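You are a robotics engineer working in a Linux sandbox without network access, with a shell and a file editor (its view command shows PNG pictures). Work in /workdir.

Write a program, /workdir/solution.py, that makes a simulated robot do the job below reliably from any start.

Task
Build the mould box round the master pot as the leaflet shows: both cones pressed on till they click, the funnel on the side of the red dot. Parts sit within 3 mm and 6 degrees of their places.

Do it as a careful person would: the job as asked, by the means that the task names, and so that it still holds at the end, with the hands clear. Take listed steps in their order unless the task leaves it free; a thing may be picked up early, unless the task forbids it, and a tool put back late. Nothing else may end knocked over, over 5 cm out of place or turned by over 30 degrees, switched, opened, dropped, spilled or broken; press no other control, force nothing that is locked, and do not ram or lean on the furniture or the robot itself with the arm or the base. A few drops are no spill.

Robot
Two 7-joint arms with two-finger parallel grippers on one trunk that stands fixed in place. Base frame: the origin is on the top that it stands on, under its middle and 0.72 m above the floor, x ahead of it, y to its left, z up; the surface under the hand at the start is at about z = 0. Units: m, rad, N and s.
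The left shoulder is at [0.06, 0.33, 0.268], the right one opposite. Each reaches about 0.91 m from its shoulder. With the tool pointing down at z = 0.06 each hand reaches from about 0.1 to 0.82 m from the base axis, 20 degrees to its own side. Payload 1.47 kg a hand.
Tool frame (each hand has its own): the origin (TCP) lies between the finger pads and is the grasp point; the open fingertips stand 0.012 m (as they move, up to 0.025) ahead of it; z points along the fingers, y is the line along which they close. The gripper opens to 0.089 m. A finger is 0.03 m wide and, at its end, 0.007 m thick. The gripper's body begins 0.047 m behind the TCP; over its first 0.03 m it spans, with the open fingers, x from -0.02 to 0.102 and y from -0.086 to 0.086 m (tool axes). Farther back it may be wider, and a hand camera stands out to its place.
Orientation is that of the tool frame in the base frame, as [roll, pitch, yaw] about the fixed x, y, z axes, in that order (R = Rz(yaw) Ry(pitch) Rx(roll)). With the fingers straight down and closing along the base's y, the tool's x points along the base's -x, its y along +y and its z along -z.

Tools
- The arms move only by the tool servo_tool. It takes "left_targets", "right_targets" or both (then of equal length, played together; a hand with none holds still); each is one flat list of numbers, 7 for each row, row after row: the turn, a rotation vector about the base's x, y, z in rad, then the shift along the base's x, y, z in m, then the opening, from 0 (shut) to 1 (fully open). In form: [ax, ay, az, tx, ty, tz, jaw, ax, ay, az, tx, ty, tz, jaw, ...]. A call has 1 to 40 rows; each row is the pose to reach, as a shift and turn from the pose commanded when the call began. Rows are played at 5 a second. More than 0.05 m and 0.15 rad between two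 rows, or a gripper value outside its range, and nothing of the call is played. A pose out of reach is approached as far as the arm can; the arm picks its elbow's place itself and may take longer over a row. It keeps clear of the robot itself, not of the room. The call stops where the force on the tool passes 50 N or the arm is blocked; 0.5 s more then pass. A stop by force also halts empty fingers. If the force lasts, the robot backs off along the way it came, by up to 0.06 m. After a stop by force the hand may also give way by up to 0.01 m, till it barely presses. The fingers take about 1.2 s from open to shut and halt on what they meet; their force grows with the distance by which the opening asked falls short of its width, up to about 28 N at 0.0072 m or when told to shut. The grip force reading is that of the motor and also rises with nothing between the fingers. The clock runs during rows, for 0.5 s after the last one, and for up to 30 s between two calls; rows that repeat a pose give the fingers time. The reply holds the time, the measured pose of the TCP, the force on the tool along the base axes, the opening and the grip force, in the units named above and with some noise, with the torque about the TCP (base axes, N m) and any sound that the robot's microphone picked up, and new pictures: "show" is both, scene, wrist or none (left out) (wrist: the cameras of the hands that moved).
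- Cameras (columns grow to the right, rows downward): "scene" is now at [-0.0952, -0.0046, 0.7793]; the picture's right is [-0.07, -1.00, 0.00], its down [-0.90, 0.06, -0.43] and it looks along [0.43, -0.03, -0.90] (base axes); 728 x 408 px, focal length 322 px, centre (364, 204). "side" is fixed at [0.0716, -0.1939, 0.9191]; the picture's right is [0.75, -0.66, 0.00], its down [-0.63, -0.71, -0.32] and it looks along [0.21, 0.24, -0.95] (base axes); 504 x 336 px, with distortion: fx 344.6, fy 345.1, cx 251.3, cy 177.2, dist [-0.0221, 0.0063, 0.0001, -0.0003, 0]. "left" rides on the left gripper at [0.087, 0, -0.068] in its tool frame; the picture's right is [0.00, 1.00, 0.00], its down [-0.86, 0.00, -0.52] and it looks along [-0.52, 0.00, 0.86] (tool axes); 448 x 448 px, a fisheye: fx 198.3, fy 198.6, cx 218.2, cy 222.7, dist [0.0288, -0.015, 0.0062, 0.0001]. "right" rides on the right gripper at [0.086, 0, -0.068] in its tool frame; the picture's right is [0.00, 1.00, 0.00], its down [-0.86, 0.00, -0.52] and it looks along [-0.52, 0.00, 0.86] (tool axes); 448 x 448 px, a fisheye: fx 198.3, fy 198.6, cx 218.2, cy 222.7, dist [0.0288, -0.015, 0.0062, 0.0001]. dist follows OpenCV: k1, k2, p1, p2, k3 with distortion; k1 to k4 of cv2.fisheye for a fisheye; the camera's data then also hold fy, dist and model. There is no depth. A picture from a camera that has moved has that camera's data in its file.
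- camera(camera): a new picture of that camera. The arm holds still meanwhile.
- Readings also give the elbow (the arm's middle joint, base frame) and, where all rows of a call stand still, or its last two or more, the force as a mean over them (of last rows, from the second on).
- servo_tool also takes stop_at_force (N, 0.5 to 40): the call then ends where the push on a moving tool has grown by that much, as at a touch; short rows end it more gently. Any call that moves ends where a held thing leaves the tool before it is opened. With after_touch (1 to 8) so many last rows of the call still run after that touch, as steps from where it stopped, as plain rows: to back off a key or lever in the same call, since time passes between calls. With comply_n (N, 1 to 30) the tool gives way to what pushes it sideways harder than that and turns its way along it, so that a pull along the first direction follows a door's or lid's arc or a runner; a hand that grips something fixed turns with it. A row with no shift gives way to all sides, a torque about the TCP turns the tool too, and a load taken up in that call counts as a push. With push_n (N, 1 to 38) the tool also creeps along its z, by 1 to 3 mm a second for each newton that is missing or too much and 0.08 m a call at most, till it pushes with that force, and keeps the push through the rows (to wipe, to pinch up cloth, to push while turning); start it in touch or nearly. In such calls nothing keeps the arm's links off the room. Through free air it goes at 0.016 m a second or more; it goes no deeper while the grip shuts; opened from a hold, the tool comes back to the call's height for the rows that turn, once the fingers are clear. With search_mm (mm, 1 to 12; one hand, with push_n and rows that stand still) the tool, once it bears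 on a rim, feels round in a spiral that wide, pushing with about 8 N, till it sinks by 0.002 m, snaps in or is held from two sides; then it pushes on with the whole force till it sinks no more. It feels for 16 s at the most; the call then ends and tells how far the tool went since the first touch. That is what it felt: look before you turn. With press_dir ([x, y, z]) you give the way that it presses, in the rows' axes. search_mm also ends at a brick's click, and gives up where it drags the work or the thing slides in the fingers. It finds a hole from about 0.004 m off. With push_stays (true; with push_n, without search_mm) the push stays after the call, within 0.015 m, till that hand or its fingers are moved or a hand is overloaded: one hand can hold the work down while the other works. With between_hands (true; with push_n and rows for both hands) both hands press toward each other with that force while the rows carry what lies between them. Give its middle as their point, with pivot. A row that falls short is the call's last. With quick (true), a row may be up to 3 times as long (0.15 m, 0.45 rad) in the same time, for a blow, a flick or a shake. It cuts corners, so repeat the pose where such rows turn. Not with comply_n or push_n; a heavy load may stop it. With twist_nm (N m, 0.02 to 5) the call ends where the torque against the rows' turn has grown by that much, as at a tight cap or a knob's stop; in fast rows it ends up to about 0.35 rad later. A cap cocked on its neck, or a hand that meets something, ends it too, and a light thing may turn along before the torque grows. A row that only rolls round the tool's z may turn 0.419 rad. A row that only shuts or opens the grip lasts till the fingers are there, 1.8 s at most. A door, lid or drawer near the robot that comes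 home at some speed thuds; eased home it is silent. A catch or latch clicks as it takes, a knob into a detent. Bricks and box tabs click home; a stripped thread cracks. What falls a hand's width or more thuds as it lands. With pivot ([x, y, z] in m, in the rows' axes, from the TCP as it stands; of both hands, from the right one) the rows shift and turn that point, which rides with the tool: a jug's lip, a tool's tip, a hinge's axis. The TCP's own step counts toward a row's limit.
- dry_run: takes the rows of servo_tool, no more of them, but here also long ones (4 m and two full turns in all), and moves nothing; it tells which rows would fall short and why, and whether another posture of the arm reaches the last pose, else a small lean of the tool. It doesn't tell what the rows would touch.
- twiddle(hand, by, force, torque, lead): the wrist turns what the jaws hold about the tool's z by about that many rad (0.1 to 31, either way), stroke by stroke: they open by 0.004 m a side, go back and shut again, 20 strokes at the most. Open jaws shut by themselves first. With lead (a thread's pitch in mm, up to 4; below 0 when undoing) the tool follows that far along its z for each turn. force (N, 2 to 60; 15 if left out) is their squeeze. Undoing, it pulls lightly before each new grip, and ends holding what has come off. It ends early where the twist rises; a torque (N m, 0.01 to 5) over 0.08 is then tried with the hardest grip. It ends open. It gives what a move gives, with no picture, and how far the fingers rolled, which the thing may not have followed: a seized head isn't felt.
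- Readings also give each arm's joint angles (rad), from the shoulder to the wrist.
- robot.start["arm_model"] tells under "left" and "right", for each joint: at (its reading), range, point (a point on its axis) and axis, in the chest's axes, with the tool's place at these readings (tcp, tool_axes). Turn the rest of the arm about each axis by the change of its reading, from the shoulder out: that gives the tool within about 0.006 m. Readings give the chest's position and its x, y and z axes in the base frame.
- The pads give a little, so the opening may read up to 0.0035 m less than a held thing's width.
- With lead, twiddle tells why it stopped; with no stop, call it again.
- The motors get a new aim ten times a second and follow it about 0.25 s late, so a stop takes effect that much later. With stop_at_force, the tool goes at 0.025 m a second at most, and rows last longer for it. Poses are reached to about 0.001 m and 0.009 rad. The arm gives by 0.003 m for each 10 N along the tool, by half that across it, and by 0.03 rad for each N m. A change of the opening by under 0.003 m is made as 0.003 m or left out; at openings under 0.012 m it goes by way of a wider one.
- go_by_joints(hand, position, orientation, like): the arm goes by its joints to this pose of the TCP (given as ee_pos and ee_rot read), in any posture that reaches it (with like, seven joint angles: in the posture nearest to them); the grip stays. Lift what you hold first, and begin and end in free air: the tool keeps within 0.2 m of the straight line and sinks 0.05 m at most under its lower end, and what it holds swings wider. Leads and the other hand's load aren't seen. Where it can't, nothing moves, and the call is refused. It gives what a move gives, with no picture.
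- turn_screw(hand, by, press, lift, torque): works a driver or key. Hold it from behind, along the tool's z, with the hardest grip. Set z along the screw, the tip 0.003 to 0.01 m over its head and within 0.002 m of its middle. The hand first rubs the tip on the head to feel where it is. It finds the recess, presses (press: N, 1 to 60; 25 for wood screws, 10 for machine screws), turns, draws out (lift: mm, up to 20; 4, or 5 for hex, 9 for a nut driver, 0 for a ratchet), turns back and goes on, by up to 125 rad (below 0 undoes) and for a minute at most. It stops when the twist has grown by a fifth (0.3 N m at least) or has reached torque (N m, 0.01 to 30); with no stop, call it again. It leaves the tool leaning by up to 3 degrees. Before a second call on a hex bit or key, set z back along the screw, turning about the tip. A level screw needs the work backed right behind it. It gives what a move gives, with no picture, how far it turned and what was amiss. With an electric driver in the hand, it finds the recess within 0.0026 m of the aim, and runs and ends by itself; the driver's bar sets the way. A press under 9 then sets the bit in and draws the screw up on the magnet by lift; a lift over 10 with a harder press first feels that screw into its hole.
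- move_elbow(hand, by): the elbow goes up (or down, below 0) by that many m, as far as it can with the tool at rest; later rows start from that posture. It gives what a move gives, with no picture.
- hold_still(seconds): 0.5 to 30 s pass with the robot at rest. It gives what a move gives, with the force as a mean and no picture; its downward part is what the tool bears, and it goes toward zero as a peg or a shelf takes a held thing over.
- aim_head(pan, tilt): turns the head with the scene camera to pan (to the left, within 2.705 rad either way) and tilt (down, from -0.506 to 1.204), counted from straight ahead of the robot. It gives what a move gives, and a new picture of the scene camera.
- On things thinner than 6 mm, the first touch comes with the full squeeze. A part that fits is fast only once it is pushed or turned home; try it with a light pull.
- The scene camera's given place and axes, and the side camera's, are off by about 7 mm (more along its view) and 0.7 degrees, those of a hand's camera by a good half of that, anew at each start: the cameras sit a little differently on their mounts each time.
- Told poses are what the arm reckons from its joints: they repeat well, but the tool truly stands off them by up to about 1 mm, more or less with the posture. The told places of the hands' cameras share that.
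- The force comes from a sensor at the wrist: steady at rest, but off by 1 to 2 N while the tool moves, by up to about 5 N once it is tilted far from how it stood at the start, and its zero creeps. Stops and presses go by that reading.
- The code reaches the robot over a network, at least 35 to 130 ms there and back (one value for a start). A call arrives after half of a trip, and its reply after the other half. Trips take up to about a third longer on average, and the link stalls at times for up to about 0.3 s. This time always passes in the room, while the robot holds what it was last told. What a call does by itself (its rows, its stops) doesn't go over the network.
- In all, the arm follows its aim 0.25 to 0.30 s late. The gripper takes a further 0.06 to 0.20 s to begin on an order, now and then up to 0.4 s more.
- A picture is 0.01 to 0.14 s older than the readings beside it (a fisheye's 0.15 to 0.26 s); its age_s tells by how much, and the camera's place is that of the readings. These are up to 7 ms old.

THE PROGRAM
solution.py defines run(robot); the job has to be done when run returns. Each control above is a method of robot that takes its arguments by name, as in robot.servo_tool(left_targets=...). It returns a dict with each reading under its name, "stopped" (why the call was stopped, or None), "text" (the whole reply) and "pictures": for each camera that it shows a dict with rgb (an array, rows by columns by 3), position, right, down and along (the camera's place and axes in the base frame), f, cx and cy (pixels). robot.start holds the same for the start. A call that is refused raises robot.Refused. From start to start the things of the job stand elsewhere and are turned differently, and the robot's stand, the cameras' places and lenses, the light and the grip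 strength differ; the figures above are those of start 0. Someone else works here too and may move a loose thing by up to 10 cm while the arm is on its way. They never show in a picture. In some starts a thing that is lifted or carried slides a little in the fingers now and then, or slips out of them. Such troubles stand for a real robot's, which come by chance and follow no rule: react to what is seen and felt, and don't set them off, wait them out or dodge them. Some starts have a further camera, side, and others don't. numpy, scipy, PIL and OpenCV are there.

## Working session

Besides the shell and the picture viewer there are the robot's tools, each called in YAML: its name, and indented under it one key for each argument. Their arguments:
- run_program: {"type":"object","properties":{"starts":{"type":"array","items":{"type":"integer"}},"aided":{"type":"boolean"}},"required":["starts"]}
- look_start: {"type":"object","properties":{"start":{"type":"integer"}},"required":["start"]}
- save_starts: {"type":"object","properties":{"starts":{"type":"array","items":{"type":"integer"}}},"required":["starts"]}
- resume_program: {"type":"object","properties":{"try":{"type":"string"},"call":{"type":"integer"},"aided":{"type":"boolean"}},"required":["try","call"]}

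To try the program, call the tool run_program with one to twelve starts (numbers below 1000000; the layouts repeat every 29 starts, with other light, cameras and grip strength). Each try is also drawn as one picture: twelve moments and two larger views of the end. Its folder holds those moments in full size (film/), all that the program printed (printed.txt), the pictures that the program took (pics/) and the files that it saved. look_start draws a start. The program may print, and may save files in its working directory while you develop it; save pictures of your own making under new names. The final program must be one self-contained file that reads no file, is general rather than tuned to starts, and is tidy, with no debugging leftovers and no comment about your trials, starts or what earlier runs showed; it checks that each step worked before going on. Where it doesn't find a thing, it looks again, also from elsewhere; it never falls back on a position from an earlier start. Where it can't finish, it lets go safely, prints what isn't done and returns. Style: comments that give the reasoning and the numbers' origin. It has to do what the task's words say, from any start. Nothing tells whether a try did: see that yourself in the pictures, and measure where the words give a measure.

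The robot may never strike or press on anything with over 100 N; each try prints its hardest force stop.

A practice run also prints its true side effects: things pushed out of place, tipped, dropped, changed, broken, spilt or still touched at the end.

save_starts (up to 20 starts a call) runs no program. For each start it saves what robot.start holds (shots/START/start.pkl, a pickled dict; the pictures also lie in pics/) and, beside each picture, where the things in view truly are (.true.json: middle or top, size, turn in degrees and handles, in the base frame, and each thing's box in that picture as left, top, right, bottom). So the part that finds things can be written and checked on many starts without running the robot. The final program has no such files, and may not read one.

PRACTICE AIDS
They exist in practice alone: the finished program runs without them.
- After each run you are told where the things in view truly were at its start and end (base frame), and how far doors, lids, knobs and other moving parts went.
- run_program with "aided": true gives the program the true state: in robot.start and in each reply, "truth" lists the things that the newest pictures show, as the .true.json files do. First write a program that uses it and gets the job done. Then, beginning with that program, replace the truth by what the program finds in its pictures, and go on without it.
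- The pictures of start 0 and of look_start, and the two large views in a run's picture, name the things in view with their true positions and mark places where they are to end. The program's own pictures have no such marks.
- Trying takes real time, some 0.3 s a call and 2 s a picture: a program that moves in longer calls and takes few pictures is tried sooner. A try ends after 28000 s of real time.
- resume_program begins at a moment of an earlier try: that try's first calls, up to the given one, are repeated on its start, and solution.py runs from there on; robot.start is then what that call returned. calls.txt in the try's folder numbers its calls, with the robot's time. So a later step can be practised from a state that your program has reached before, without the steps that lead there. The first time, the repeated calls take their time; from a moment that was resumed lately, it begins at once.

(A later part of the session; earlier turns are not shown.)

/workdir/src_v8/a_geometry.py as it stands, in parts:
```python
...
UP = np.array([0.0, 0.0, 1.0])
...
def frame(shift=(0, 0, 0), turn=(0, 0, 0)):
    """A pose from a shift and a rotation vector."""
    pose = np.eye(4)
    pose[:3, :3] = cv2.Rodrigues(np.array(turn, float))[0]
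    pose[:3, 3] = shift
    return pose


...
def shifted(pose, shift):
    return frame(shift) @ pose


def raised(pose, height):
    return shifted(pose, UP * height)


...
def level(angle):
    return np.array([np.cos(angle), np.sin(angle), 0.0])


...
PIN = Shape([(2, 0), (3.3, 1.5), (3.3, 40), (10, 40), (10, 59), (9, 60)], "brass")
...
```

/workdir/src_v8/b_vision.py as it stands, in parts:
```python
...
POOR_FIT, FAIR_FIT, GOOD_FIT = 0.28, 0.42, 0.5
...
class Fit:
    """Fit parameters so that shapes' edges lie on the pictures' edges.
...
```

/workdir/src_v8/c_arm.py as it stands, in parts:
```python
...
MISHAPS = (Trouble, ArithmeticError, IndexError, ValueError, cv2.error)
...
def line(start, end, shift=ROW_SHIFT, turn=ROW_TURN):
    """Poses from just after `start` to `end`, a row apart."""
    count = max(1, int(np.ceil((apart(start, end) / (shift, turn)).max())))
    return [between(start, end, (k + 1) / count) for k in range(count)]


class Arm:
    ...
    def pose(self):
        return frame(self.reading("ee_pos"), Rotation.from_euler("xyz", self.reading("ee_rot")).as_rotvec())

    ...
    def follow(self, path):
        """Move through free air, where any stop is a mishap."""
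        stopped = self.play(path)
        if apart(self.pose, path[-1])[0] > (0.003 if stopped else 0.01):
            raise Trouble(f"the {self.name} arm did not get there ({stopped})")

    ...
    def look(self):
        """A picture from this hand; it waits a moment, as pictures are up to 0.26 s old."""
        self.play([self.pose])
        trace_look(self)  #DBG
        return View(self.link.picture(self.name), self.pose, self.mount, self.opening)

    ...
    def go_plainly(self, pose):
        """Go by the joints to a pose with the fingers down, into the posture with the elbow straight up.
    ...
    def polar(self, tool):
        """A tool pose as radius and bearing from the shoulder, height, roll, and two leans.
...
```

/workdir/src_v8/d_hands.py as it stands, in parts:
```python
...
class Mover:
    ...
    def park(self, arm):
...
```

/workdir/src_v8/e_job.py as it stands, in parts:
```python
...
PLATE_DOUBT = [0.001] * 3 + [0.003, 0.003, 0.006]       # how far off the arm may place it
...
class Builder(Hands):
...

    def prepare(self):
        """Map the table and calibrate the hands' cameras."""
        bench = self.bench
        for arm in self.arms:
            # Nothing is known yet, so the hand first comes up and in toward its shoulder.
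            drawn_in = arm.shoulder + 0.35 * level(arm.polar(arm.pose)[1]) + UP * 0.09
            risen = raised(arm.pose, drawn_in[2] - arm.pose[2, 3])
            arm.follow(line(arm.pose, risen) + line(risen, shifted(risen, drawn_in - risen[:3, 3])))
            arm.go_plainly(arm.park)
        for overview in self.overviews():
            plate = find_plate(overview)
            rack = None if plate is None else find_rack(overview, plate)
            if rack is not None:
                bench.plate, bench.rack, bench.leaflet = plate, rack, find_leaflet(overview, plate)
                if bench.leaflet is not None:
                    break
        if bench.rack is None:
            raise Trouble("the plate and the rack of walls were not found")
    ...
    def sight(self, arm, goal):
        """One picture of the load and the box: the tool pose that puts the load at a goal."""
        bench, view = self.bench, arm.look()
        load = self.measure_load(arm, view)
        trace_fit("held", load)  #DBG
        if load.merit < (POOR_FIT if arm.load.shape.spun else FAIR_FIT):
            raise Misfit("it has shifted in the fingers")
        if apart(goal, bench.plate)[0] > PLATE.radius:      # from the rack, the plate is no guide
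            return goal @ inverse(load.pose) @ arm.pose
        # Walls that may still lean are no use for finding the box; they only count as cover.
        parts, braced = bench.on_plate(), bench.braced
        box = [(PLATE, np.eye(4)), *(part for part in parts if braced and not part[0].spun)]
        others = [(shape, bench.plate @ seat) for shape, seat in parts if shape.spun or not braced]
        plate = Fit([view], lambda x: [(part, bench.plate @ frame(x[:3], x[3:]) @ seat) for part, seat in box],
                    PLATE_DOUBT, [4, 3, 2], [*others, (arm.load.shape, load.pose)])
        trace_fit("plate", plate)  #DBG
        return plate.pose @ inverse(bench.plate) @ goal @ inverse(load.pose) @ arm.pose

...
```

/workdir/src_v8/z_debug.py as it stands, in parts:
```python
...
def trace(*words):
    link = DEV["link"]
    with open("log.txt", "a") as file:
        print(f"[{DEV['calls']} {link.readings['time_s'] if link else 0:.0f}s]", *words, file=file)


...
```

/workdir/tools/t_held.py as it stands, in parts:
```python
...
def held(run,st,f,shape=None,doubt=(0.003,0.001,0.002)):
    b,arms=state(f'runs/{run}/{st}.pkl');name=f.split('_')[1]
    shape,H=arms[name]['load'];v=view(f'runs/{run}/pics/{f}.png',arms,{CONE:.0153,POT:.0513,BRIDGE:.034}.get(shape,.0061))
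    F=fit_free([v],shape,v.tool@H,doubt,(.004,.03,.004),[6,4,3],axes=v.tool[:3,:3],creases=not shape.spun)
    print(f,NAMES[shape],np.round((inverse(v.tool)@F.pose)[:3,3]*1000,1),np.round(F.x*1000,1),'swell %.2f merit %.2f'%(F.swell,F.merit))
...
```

```bash
cd /workdir && grep -n -B8 -A8 "out of reach, approached" runs/062_start179/log.txt | cut -c1-200; echo ------; grep -n -B10 -A12 "not seen in its place" runs/062_start181/log.txt | cut -c1-220; echo -----; grep -n -A45 "it slipped" runs/062_start176/log.txt | grep -v "dry:" | cut -c1-200
```

```text
191-[428 565s] CHECKPOINT built9 real 641s
192-[428 565s] ===== the funnel
193-[430 572s] park right [-0.138 -0.618  0.099  2.293  0.054  1.461 -0.061]
194-[436 585s]    fit sure: x [  0.    0.   -0.   -0.   -0.  -27.5] swell -0.1 merit 0.88 n 60
195-[436 585s] map HOLDER[ 310 -319] l0 y180 g1 | FUNNEL[ 140 -267] l0 y3 g2 e[-1 -1  0] ; all: FH
196-[436 585s]    164 picks
197-[438 585s] plan left pick [ 150 -260   44] h-147 t55 open 56 place [340 -75 128] h-105 t55 refused 0
198-[439 591s] ELBOW [0.3271 0.241  0.365 ] [ 0.145  1.175  1.223  1.925 -0.169  0.564 -1.436]
199:[440 593s]    reply: None {'left hand out of reach, approached as far as the arm can': 'row 1'}
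200-[440 593s]    now [0.203  0.1741 0.4772] [ 0.702  0.634  0.529  1.859  0.956  0.827 -2.149]
201-[442 594s]    fit found: x [ 0.6  0.4  0.  -0.   0.   0. ] swell 0.0 merit 0.98 n 60
202-[449 604s] gripped 39.6 of 40; off [-0.4  0.5 -0.4] F [0.4 0.2 0.8]
203-[450 605s]    route vias 0 rows 13 top 0.181
204-[454 610s]    fit held: x [ 0.3 -0.2 -0.1 -0.2  7.7 -2.1 -0. ] swell 0.2 merit 0.84 n 59
205-[454 610s]    fit plate: x [-0.2  0.6 -0.7  0.2  1.  -2.3] swell -0.0 merit 0.52 n 75
206-[457 612s]    fit held: x [ 0.3 -0.2 -0.1 -0.2  7.6 -1.3 -0. ] swell 0.3 merit 0.84 n 59
207-[457 612s]    fit plate: x [-0.5  0.4 -0.7  0.  -1.1  0.3] swell -0.1 merit 0.52 n 94
------
88-[197 264s]    fit plate: x [ 0.1  0.3  0.   2.4 -0.5  0.6] swell -0.1 merit 0.89 n 177
89-[201 268s] DEPTH LONG_WALL 3 N [ 0.6  0.3 10.3]
90-[202 270s] DEPTH LONG_WALL 10 N [0.2 0.1 9.1]
91-[202 270s] CAUGHT LONG_WALL [0.2 0.1 9.1]
92-[205 271s]    fit held: x [ 0.4  0.2  0.  -3.2  0.2 -1.1  0. ] swell 0.0 merit 0.62 n 87
93-[205 271s]    fit plate: x [-0.2  0.3 -0.   2.3  0.3  1.3] swell -0.2 merit 0.86 n 176
94-[209 275s] DEPTH LONG_WALL 3 N [ 0.3  0.6 10.2]
95-[210 277s] DEPTH LONG_WALL 10 N [0.5 0.2 3. ]
96-[219 284s]    fit seated: x [ -3.8   1.6   3.4 -28.9  40.4   0.6] swell 0.1 merit 0.62 n 187
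97-[219 284s]    foot [-3.7  1.5  6.3 -3.9  1.7  0.6] 2
98:[219 284s] TROUBLE it is not seen in its place
99-[222 286s]    fit sure: x [ 0.   0.1 -0.   0.   0.  -1.4] swell -0.8 merit 0.77 n 41
100-[222 286s] map LONG_WALL[330 107] l0 y90 g0 | PIN[439 210] l90 y-71 g2 e[0 0 0] ; all: BFHLP
101-[226 289s] map LONG_WALL[331 103] l0 y90 g0 | BRIDGE[ 355 -122] l0 y147 g1 e[0 1 0] ; all: BFHLP
102-[238 303s]    tumbled: [0.7  0.59 0.3  0.57 0.18 0.23 0.09 0.09] [331.1 106.2   8.9] yaw-89.9 lean4.1
103-[238 303s]    fit tumbled: x [ 0.2  3.1  4.8 72.3  1.   2.6] swell -0.0 merit 0.77 n 367
104-[238 303s] map LONG_WALL[331 103] l4 y-90 g2 e[ 0  0 -1] ; all: BFHLP
105-[238 303s]    294 picks
106-[240 303s] plan right pick [331 101  91] h90 t0 open 22 place [331 101  86] h90 t-4 refused 0
107-[243 315s]    fit found: x [-0.7  0.4  0.1  3.9  1.4  0.3] swell 0.1 merit 0.84 n 121
108-[250 324s] gripped 5.9 of 6; off [-0.5 -0.4 -1. ] F [0.4 0.2 0. ]
109-[251 325s]    route vias 0 rows 5 top 0.130
110-[255 327s]    fit held: x [ 0.2  0.2 -0.5 -4.3  1.9  4.4 -0. ] swell -0.1 merit 0.63 n 106
-----
177:[397 512s] TROUBLE it slipped
178-[400 514s] map PIN[300 -60] l90 y-54 g1 e[-4 -1 -6] ; all: FHP
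179-[404 519s]    fit sure: x [-0.  -0.1 -0.   0.   0.   2.4] swell -0.5 merit 0.75 n 42
180-[404 519s] map FUNNEL[182  16] l0 y5 g1 e[-1 -1  0] | PIN[304 -60] l90 y-61 g1 e[ 0 -1 -6] ; all: FHP
181-[416 534s]    tumbled: [0.72] [289 -34  11] h119 t-90
182-[416 534s]    fit tumbled: x [-0.1 -0.1  1.  -2.6 -1.5  2.9] swell -0.7 merit 0.77 n 166
183-[416 534s] map PIN[304 -61] l90 y-61 g2 e[ 0 -2 -5] ; all: FHP
184-[416 534s]    16 picks
185-[418 534s] plan left pick [318 -87  29] h-61 t-13 open 36 place [299  62 125] h-135 t77 refused 0
186-[421 547s]    fit found: x [-0.5  0.9 -0.   0.   0.   1.4] swell -0.5 merit 0.85 n 44
187-[428 556s] gripped 19.5 of 20; off [ 0.6 -0.1 -0.1] F [-0.3  0.3  0.3]
188-[429 557s]    route vias 0 rows 24 top 0.198
189-[433 563s]    fit held: x [-0.4  0.2  0.1 -0.3 -7.3 -7.7  0. ] swell -0.8 merit 0.32 n 40
190-[433 563s]    fit plate: x [ 0.   0.9  0.6 -0.2  0.6 -2. ] swell -0.3 merit 0.60 n 116
191-[436 566s]    fit held: x [  1.5   1.1   0.1  -0.4  -3.9 -10.4   0. ] swell -0.4 merit 0.25 n 34
192-[436 566s] TROUBLE it has shifted in the fingers
193-[437 568s]    route vias 0 rows 19 top 0.202
194-[440 577s] put down [ 0.8 -0.6 -2. ]
195-[445 582s] map PIN[ 398 -121] l90 y-149 g1 e[-1 -2  0] ; all: FHP
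196-[458 600s]    fit final: x [-0.1 -0.2  0.2  6.9  4.8 -1.3] swell -0.2 merit 0.69 n 177
197-[458 600s]    fit final: x [-0.2 -0.2 -0.2  1.5 -2.8 -0.2] swell -0.1 merit 0.64 n 205
198-[458 600s]    fit final: x [  0.2  -1.4  -0.1 -10.6   4.   -0.3] swell -0.2 merit 0.74 n 159
199-[458 600s]    fit final: x [-0.1  0.4 -0.6 -1.7  0.5  0.3] swell 0.2 merit 0.73 n 141
200-[458 600s]    fit final: x [-0.   0.2  0.1  5.   1.6  1.2] swell 0.2 merit 0.82 n 388
201-[462 605s]    fit sure: x [ 0.1 -0.1 -0.   0.  -0.  -5.7] swell -0.7 merit 0.71 n 42
202-[462 605s] map PIN[ 399 -121] l90 y-149 g1 e[ 0 -2  0] ; all: FHP
203-[474 622s]    tumbled: [0.72] [ 425 -105    9] h30 t-89
204-[474 622s]    fit tumbled: x [ 0.1  0.3 -1.4  4.6 -7.7 -3.1] swell -0.6 merit 0.85 n 169
205-[474 622s] map PIN[ 399 -120] l91 y-150 g2 e[ 0 -1 -1] ; all: FHP
206-[474 622s]    24 picks
207-[476 622s] plan left pick [ 374 -135   28] h-150 t-7 open 36 place [296  67 123] h-120 t84 refused 0
208-[479 632s]    fit found: x [ 0.6  0.  -0.   0.  -0.  -5.1] swell -0.5 merit 0.91 n 41
209-[486 641s] gripped 19.5 of 20; off [ 0.9 -0.3  0.1] F [0.  0.  0.3]
210-[487 642s]    route vias 0 rows 21 top 0.195
211-[491 648s]    fit held: x [-0.   0.3  0.2 -0.2 -9.8 -8.7  0. ] swell -1.3 merit 0.34 n 38
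212-[491 648s]    fit plate: x [-0.5  1.   0.1  1.2 -1.5 -1.7] swell -0.2 merit 0.73 n 77
213-[494 650s]    fit held: x [-0.5  0.2  0.1 -0.1 -7.8 -6.7  0. ] swell -1.1 merit 0.31 n 38
214-[494 650s]    fit plate: x [-0.7  0.9  0.5 -0.  -0.8 -0.5] swell -0.2 merit 0.68 n 89
215-[498 657s] CAUGHT PIN [-0.2 -0.4 30.2]
216-[501 658s]    fit held: x [-0.8  0.4  0.1 -0.2 -6.1 -8.7  0. ] swell -0.7 merit 0.27 n 41
217-[501 658s] TROUBLE it has shifted in the fingers
218-[502 661s]    route vias 0 rows 19 top 0.199
219-[505 670s] put down [-0.4  0.3 -1.4]
220-[510 674s]    fit sure: x [ 0.  -0.  -0.  -0.   0.   0.3] swell 0.1 merit 0.87 n 62
221-[510 674s] map FUNNEL[181  17] l0 y11 g1 e[-2  0  0] | PIN[ 392 -118] l90 y-135 g1 e[-1 -2  0] | HOLDER[ 262 -221] l0 y180 g2 ; all: FHP
222-[523 693s]    fit final: x [-0.3 -0.3  0.1  6.2  4.  -1.1] swell -0.3 merit 0.72 n 174
```

```bash
cd /workdir && sed -n 222,270p runs/062_start176/log.txt | grep -v "dry:\|final" | cut -c1-200; for f in runs/05[2-9]_*/log.txt runs/062*/log.txt; do awk '/===== the weight pin/{p=1} /===== the funnel/{p=0} p&&/fit held/{for(i=1;i<=NF;i++) if($i=="merit") printf "%s ",$(i+1)} END{print ""}' $f; done | grep . | sort | head -20; grep -n "POOR_FIT\b.*=\|FAIR_FIT.*=" src/*.py | head -3
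python - <<'E'
import cv2,glob,numpy as np
fs=[f for f in sorted(glob.glob('/workdir/runs/062_start176/fit_*held.jpg')) if int(f.split('fit_')[1][:4])>=430]
ims=[cv2.imread(f) for f in fs[:8]]
while len(ims)%4: ims.append(ims[0]*0)
cv2.imwrite('/workdir/view/a.png',np.vstack([np.hstack(ims[i:i+4]) for i in range(0,len(ims),4)]))
E
```

```text
[527 697s]    fit sure: x [ 0.1  0.1 -0.   0.  -0.  -1.4] swell -0.5 merit 0.70 n 43
[527 697s] map PIN[ 393 -118] l90 y-135 g1 e[ 0 -2  0] ; all: FHP
[527 697s] unwind left [ 3.046 -0.803 -2.023  1.902 -0.864  1.023 -0.682]
[529 704s] park left [ 1.084 -0.894 -0.672  2.255 -0.506  1.646  0.581]
[543 727s]    tumbled: [0.64] [414 -97  10] h45 t-90
[543 727s]    fit tumbled: x [-0.8 -0.1 -0.6  4.8 -4.9 -3.7] swell -0.5 merit 0.75 n 173
[543 727s] map PIN[ 392 -118] l90 y-135 g2 e[-1 -2 -1] ; all: FHP
[543 727s]    32 picks
[545 727s] plan left pick [ 371 -139   29] h-135 t-13 open 36 place [297  67 124] h-120 t77 refused 0
[548 737s]    fit found: x [-0.2  0.5 -0.   0.  -0.   0.4] swell -0.5 merit 0.91 n 44
[555 746s] gripped 19.5 of 20; off [ 0.2 -0.  -0.4] F [-0.1 -0.1  0.9]
[556 747s]    route vias 0 rows 20 top 0.197
[560 753s]    fit held: x [-0.7 -0.9  0.1  0.  -2.3 -0.1  0. ] swell -1.0 merit 0.48 n 30
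[560 753s]    fit plate: x [-0.4  1.9  1.   0.8 -2.4 -0.7] swell -0.2 merit 0.70 n 116
[563 755s]    fit held: x [-0.5  1.   0.   0.  -3.4  0.6  0. ] swell -0.4 merit 0.43 n 29
[563 755s]    fit plate: x [-0.5  1.6  1.2 -0.2 -0.3 -1.7] swell -0.2 merit 0.69 n 146
[568 764s] DEPTH PIN 3 N [-0.2  0.   0.6]
[573 769s]    fit seated: x [ 1.2  0.1 -0.4 -0.1  3.1  0. ] swell -0.5 merit 0.82 n 42
[573 769s]    foot [-0.8  0.7 -0.5 -0.8  0.7 -0.4] 1
[573 769s] CHECKPOINT built9 real 793s
[573 769s] ===== the funnel
[573 769s] unwind left [-1.136  1.257  1.443  2.377  0.042  1.112 -1.803]
[575 777s] park left [-2.459  0.716  2.677  2.286 -0.302  1.513  0.337]
[581 790s]    fit sure: x [ -0.    0.   -0.   -0.   -0.  -56.8] swell -0.0 merit 0.98 n 48
[581 790s] map FUNNEL[183  16] l0 y-6 g2 e[ 0 -1  0] ; all: FH
[581 790s]    78 picks
[583 790s] plan left pick [183  16  51] h-171 t0 open 56 place [287  14 135] h-120 t0 refused 0
[586 799s]    fit found: x [-0.4  0.3 -0.  -0.   0.  -0. ] swell -0.1 merit 0.80 n 63
[593 809s] gripped 40.0 of 40; off [0.2 0.  0.3] F [-0.1  0.   0.6]
[594 810s]    route vias 0 rows 14 top 0.188
[598 815s]    fit held: x [ 0.1 -0.2  0.   1.1  4.7 -0.   0. ] swell 0.2 merit 0.73 n 81
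[598 815s]    fit plate: x [ 1.1 -0.2  0.6 -4.6  0.7  2.1] swell -0.3 merit 0.64 n 364
[601 817s]    fit held: x [ 0.1 -0.2  0.   1.7 11.8 -0.1  0. ] swell 0.2 merit 0.73 n 81
[601 817s]    fit plate: x [ 1.  -0.4  0.9 -2.6  2.8  1. ] swell -0.3 merit 0.62 n 391
[606 825s] DEPTH FUNNEL 3 N [-0.3 -0.7 -1.7]
[611 830s]    fit seated: x [-0.1 -1.4 -0.9  2.6 -0.1  0. ] swell -0.1 merit 0.85 n 60
[611 830s]    foot [-1.  -0.9 -0.9 -1.  -0.9 -0.8] 1
[611 830s] CHECKPOINT built10 real 838s
0.30 0.35 
0.32 0.25 0.34 0.31 0.27 0.48 0.43 
0.33 0.33 
0.36 0.38 
0.37 0.42 
0.38 0.40 
0.40 0.47 0.48 0.52 
0.40 0.48 
0.41 0.35 
0.41 0.42 0.38 
0.42 0.38 
0.42 0.48 
0.42 0.49 
0.43 0.44 
0.43 0.46 
0.43 0.48 
0.44 0.39 
0.44 0.43 
0.45 0.47 
0.46 0.37 
src/b_vision.py:151:POOR_FIT, FAIR_FIT, GOOD_FIT = 0.28, 0.42, 0.5
```

View /workdir/view/a.png

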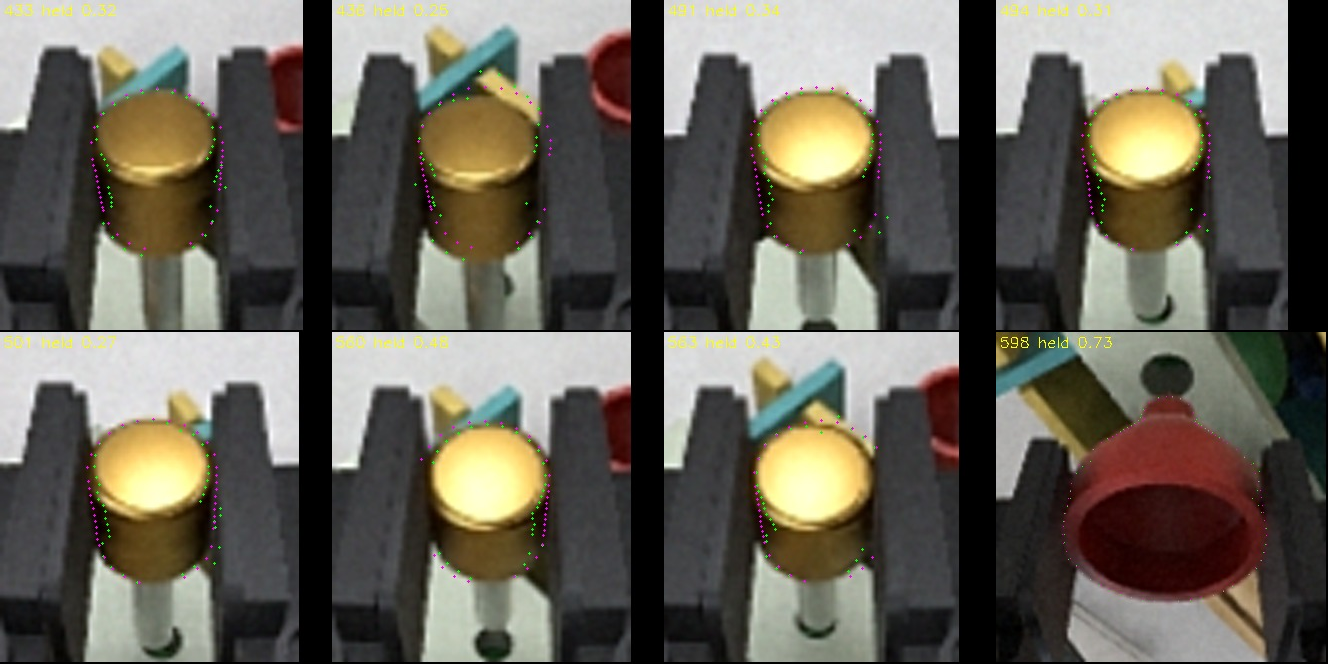

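```bash
cd /workdir && cat > /tmp/ed.py <<'E'
from tools.edit import *
f='src/e_job.py'
sub(f,'''    def prepare(self):
        """Map the table and calibrate the hands' cameras."""
        bench = self.bench
        for arm in self.arms:
            # Nothing is known yet, so the hand first comes up and in toward its shoulder.
            drawn_in = arm.shoulder + 0.35 * level(arm.polar(arm.pose)[1]) + UP * 0.09
            risen = raised(arm.pose, drawn_in[2] - arm.pose[2, 3])
            arm.follow(line(arm.pose, risen) + line(risen, shifted(risen, drawn_in - risen[:3, 3])))
            arm.go_plainly(arm.park)
        for overview''','''    def clear_view(self):
        """Park the arms.  Nothing is known yet, so each hand first comes up and in toward its shoulder."""
        for arm in self.arms:
            drawn_in = arm.shoulder + 0.35 * level(arm.polar(arm.pose)[1]) + UP * 0.09
            risen = raised(arm.pose, drawn_in[2] - arm.pose[2, 3])
            with contextlib.suppress(Trouble):
                arm.follow(line(arm.pose, risen) + line(risen, shifted(risen, drawn_in - risen[:3, 3])))
                arm.go_plainly(arm.park)
        for arm in self.arms:       # where the joints find no direct way, it goes by the ready pose
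            self.park(arm)

    def prepare(self):
        """Map the table and calibrate the hands' cameras; after a mishap, once more from the beginning."""
        try:
            self.map_table()
        except MISHAPS:
            trace("TROUBLE prepare", __import__("traceback").format_exc())  #DBG
            self.map_table()

    def map_table(self):
        bench = self.bench
        self.clear_view()
        for overview''')
sub(f,'''        if load.merit < (POOR_FIT if arm.load.shape.spun else FAIR_FIT):
            raise Misfit''','''        # The polished pin mirrors the dark pads, which takes a third of its outline away.
        if load.merit < (POOR_FIT * 2 / 3 if shape is PIN else POOR_FIT if shape.spun else FAIR_FIT):
            raise Misfit''')
sub(f,'''        bench, view = self.bench, arm.look()
        load = self.measure_load''','''        bench, shape, view = self.bench, arm.load.shape, arm.look()
        load = self.measure_load''')
sub(f,'''        others = [(shape, bench.plate @ seat) for shape, seat in parts if shape.spun or not braced]
        plate = Fit([view], lambda x: [(part, bench.plate @ frame(x[:3], x[3:]) @ seat) for part, seat in box],
                    PLATE_DOUBT, [4, 3, 2], [*others, (arm.load.shape, load.pose)])''','''        others = [(part, bench.plate @ seat) for part, seat in parts if part.spun or not braced]
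        plate = Fit([view], lambda x: [(part, bench.plate @ frame(x[:3], x[3:]) @ seat) for part, seat in box],
                    PLATE_DOUBT, [4, 3, 2], [*others, (shape, load.pose)])''')
E
PYTHONPATH=$PYTHONPATH:/workdir python /tmp/ed.py && ./build.sh exp/full.py && sed -n 50,115p src/e_job.py; sed -n 200,374p src/a_geometry.py
```

```text
        return np.array(rows)

    def _convex(self, i):
        return self.sides[i - 1] @ self.normals[i] > 0

    def _skin(self):
        """Points on the surface, 5 mm apart (10 on large things): the shape as an obstacle."""
        pitch = 5 * MM if self.radius < 0.125 else 10 * MM
        counts = np.ceil((self.high - self.low) / pitch).astype(int) + 1
        axes = [np.linspace(*span) for span in zip(self.low, self.high, counts)]
        grid = np.stack(np.meshgrid(*axes), -1).reshape(-1, 3)
        gap = self.distance(grid)
        return np.vstack([grid[(gap < 1e-6) & (gap > -0.8 * pitch)], self.ridges[:, 0]])

    def distance(self, points):
        """Signed distance of points (in the shape's frame) from its surface."""
        first = np.hypot(points[..., 0], points[..., 1]) if self.spun else points[..., 0]
        offset = np.stack([first, points[..., 2]], -1)[..., None, :] - self.outline
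        share = np.clip((offset * self.sides).sum(-1) / (self.sides ** 2).sum(-1), 0, 1)
        gap = norm(offset - share[..., None] * self.sides).min(-1)
        rise = np.where(self.sides[:, 1] == 0, 1e-12, self.sides[:, 1])
        along = offset[..., 1] / rise
        passed = (offset[..., 1] > 0) != (offset[..., 1] > self.sides[:, 1])
        inside = (passed & (offset[..., 0] < along * self.sides[:, 0])).sum(-1) % 2 == 1
        gap = np.where(inside, -gap, gap)
        return gap if self.spun else np.maximum(gap, np.abs(points[..., 1]) - self.depth)

    def edges(self, eye):
        """The edges seen from `eye`, as a list like `marks`: the silhouette, then the marks."""
        point, tangent, first, second = self.ridges.transpose(1, 0, 2)
        facing = [((eye - point) * face).sum(1) > 0 for face in (first, second)]
        rim = list(np.stack([point, tangent, unit(first + second)], 1)[facing[0] != facing[1]])
        if self.spun:
            rim += self._flanks(eye)
        marks = [mark for mark in self.marks if eye[2] > mark[1][0, 2]]
        return [(self.tint, *np.array(rim).transpose(1, 0, 2)), *marks]

    def _flanks(self, eye):
        """The lines along which the sight grazes each cone-shaped section."""
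        rows = []
        for i in range(len(self.outline) // 2 - 1):
            (radius, height), side, face = self.outline[i], self.sides[i], self.normals[i]
            if face[0] < 0.05:
                continue
            cosine = (radius - face[1] * (eye[2] - height) / face[0]) / (norm(eye[:2]) + 1e-9)
            for sign in (-1, 1) if abs(cosine) < 1 else ():
                out = level(azimuth(eye) + sign * np.arccos(cosine))
                slope = out * side[0] + UP * side[1]
                for share in spread(norm(side), 2 * MM):
                    rows.append([out * radius + UP * height + slope * share, unit(slope),
                                 out * face[0] + UP * face[1]])
        return rows

    def blocks(self, eye, points, beyond=False):
        """Which sight lines from the eye to the points (or on beyond them) meet the shape."""
        rays = points - eye
        enter, leave = box_span(eye, rays, self.low, self.high)
        enter = np.maximum(enter, 1.0 if beyond else 0.0)
        leave = leave if beyond else np.minimum(leave, 1.0)
        hit = enter < leave
        if hit.any():
            steps = np.linspace(enter[hit], leave[hit], 14, axis=1)[:, 1:-1, None]
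            hit[hit] = (self.distance(eye + steps * rays[hit, None]) < 0).any(1)
        return hit


def spread(length, spacing):
    """Evenly spread shares of a length, clear of its ends."""
    count = max(1, int(round(length / spacing)))
    return (np.arange(count) + 0.5) / count


def disc_mark(tint, x, z, radius):
    """The rim of a level dot or hole."""
    out = np.array([level(a) for a in np.linspace(0, 2 * np.pi, 24, endpoint=False)])
    return tint, (np.array([x, 0, z]) + radius * out) * MM, np.cross(UP, out), out


def groove_marks():
    """The upper edges of the four grooves (6.5 mm wide) between their crossings."""
    rows = []
    for along, across, offset, reach in (((1, 0, 0), (0, 1, 0), 44, 46), ((0, 1, 0), (1, 0, 0), 53, 37)):
        along, across = np.array(along, float), np.array(across, float)
        for side, edge in itertools.product((-1, 1), repeat=2):
            for step in [*np.linspace(-reach, reach, 14), -reach - 17, reach + 17]:
                point = along * step + across * (side * offset + edge * 3.25) + UP * 16
                rows.append([point * MM, along, across * edge])
    return ("dark", *np.array(rows).transpose(1, 0, 2))


# The plate's x axis points at the red dot, the bridge's at the funnel's hole.
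PLATE = Shape([(95, 0), (95, 16)], "dark", 150, [groove_marks(), disc_mark("red", 77.5, 16, 11)])
BOSS = Shape([(22.5, 16), (21, 26)], None)
PEG = Shape([(2.5, 0), (2.5, 7.5)], None)
RACK = Shape([(85, 0), (85, 16)], "wood", 194)
HOLDER = Shape([(55, 0), (55, 19)], "wood", 30)     # a block that is not part of the job
COLUMN = Shape([(50, 0), (50, 400)], None)          # the trunk, or an arm's pedestal
CONE = Shape([(7.9, 0), (6.7, 17.2), (5, 19), (2.4, 20)], "blue")
POT = Shape([(25.3, 0), (25.3, 32), (23.1, 39), (17.7, 44), (11.5, 45.5), (11.5, 48)], "green")
LONG_WALL = Shape([(68, 0), (70, 2), (70, 84), (58, 84), (56.5, 80), (56.5, 42), (49.5, 42), (49.5, 80),
                   (48, 84)], "yellow", 6)
SHORT_WALL = Shape([(40.5, 0), (40.5, 42), (47.5, 42), (47.5, 0), (59, 0), (61, 2), (61, 84), (19, 84),
                    (18, 76)], "teal", 6)
BRIDGE = Shape([(57, 8), (57, 0), (64, 0), (64, 24)], "sage", 34,
               [disc_mark("dark", 0, 24, 4.4), disc_mark("dark", 36, 24, 7.3)])
PIN = Shape([(2, 0), (3.3, 1.5), (3.3, 40), (10, 40), (10, 59), (9, 60)], "brass")
FUNNEL = Shape([(5.3, 0), (6.4, 1.5), (6.4, 12), (9.3, 12), (20, 29.5), (20, 42)], "red")

WALLS = (LONG_WALL, SHORT_WALL)

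PLATE_TOP = 16 * MM
RED_DOT = Shape([(11, 0), (11, 0.2)], "red"), spot(77.5 * MM, 0, PLATE_TOP)
BOSS_TOP = 26.5 * MM
PEGS = (spot(36 * MM, 27 * MM, PLATE_TOP), spot(-36 * MM, -27 * MM, PLATE_TOP))

# The walls stand 55 mm apart in the rack, 4 mm above the table, the long ones first.
RACK_SLOTS = [(shape, spot(0, y * MM, 4 * MM)) for shape, y in
              ((LONG_WALL, -82.5), (LONG_WALL, -27.5), (SHORT_WALL, 27.5), (SHORT_WALL, 82.5))]


# --------------------------------------------------------------------------- the gripper

FULL_OPENING = 0.0887
AMPLE = 0.02        # more clearance than this makes no difference


def tip_ahead(opening):
    """How far the fingertips stand ahead of the TCP: 12 to 25 mm, as the linkage swings them on an arc."""
    return np.interp(opening, [0, 0.013, 0.027, 0.04, 0.053, 0.071, 0.089],
                     [0.0243, 0.0247, 0.0246, 0.0236, 0.0219, 0.018, 0.012])


def gripper_boxes(opening):
    """The gripper as boxes (low corner, high corner) in the tool frame; the pads come first."""
    tip, pad = tip_ahead(opening) / MM, opening / 2 / MM
    boxes = []
    for (x, y, z) in (((-15, 15), (pad, pad + 7), (tip - 45, tip)),            # finger with its pad
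                      ((-4, 4), (pad, pad + 16), (tip - 45, tip - 7)),         # the rib on its back
                      ((-15, 15), (pad, pad + 26), (-50, tip - 42)),           # its hinge
                      ((-8, 8), (pad + 5, min(pad + 48, 86)), (-85, tip - 58))):   # knuckle
        boxes += [(x, y, z), (x, (-y[1], -y[0]), z)]
    boxes += [((-23, 33), (-53, 53), (-85, -47)),       # body
              ((-38, 38), (-53, 53), (-160, -85)),
              ((-58, -35), (-20, 20), (-125, -85)),     # block on its back
              ((30, 108), (-23, 23), (-130, -47)),      # camera and bracket
              ((-48, 48), (-48, 48), (-290, -160))]     # wrist
    return np.array(boxes, float).transpose(0, 2, 1) * MM


def clearances(pose, boxes, obstacles):
    """Each box's least distance from obstacle points (negative: inside), up to AMPLE."""
    points = carry(inverse(pose), obstacles)
    near = ((points > boxes[:, 0].min(0) - AMPLE) & (points < boxes[:, 1].max(0) + AMPLE)).all(1)
    return box_distances(boxes, points[near, None]).min(0, initial=AMPLE)


def box_distances(boxes, points):
    outside = np.maximum(boxes[:, 0] - points, points - boxes[:, 1])
    return norm(np.maximum(outside, 0)) + np.minimum(outside.max(-1), 0)


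def lowest_points(pose, boxes, axis=UP):
    """The height of each box's lowest corner, or its like along another axis."""
    return axis @ pose[:3, 3] + (boxes * (axis @ pose[:3, :3])).min(1).sum(1)


def gap_between(first, second):
    """The least distance between two grippers, each given as (pose, opening), up to AMPLE."""
    shares = np.stack(np.meshgrid(*[np.linspace(0, 1, 5)] * 3), -1).reshape(-1, 1, 3)
    gaps = []
    for (pose, opening), (other, other_opening) in ((first, second), (second, first)):
        low, high = gripper_boxes(other_opening).transpose(1, 0, 2)
        points = carry(other, (low + shares * (high - low)).reshape(-1, 3))
        gaps.append(clearances(pose, gripper_boxes(opening), points).min())
    return min(gaps)Traceback (most recent call last):
  File "/tmp/ed.py", line 3, in <module>
    sub(f,'''    def prepare(self):
    ~~~^^^^^^^^^^^^^^^^^^^^^^^^^^^^
            """Map the table and calibrate the hands' cameras."""
            ^^^^^^^^^^^^^^^^^^^^^^^^^^^^^^^^^^^^^^^^^^^^^^^^^^^^^
    ...<28 lines>...
            self.clear_view()
            ^^^^^^^^^^^^^^^^^
            for overview''')
            ^^^^^^^^^^^^^^^^
  File "/workdir/tools/edit.py", line 3, in sub
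    s = open(path).read()
        ~~~~^^^^^^
FileNotFoundError: [Errno 2] No such file or directory: '/workdir/src/src/e_job.py'
```

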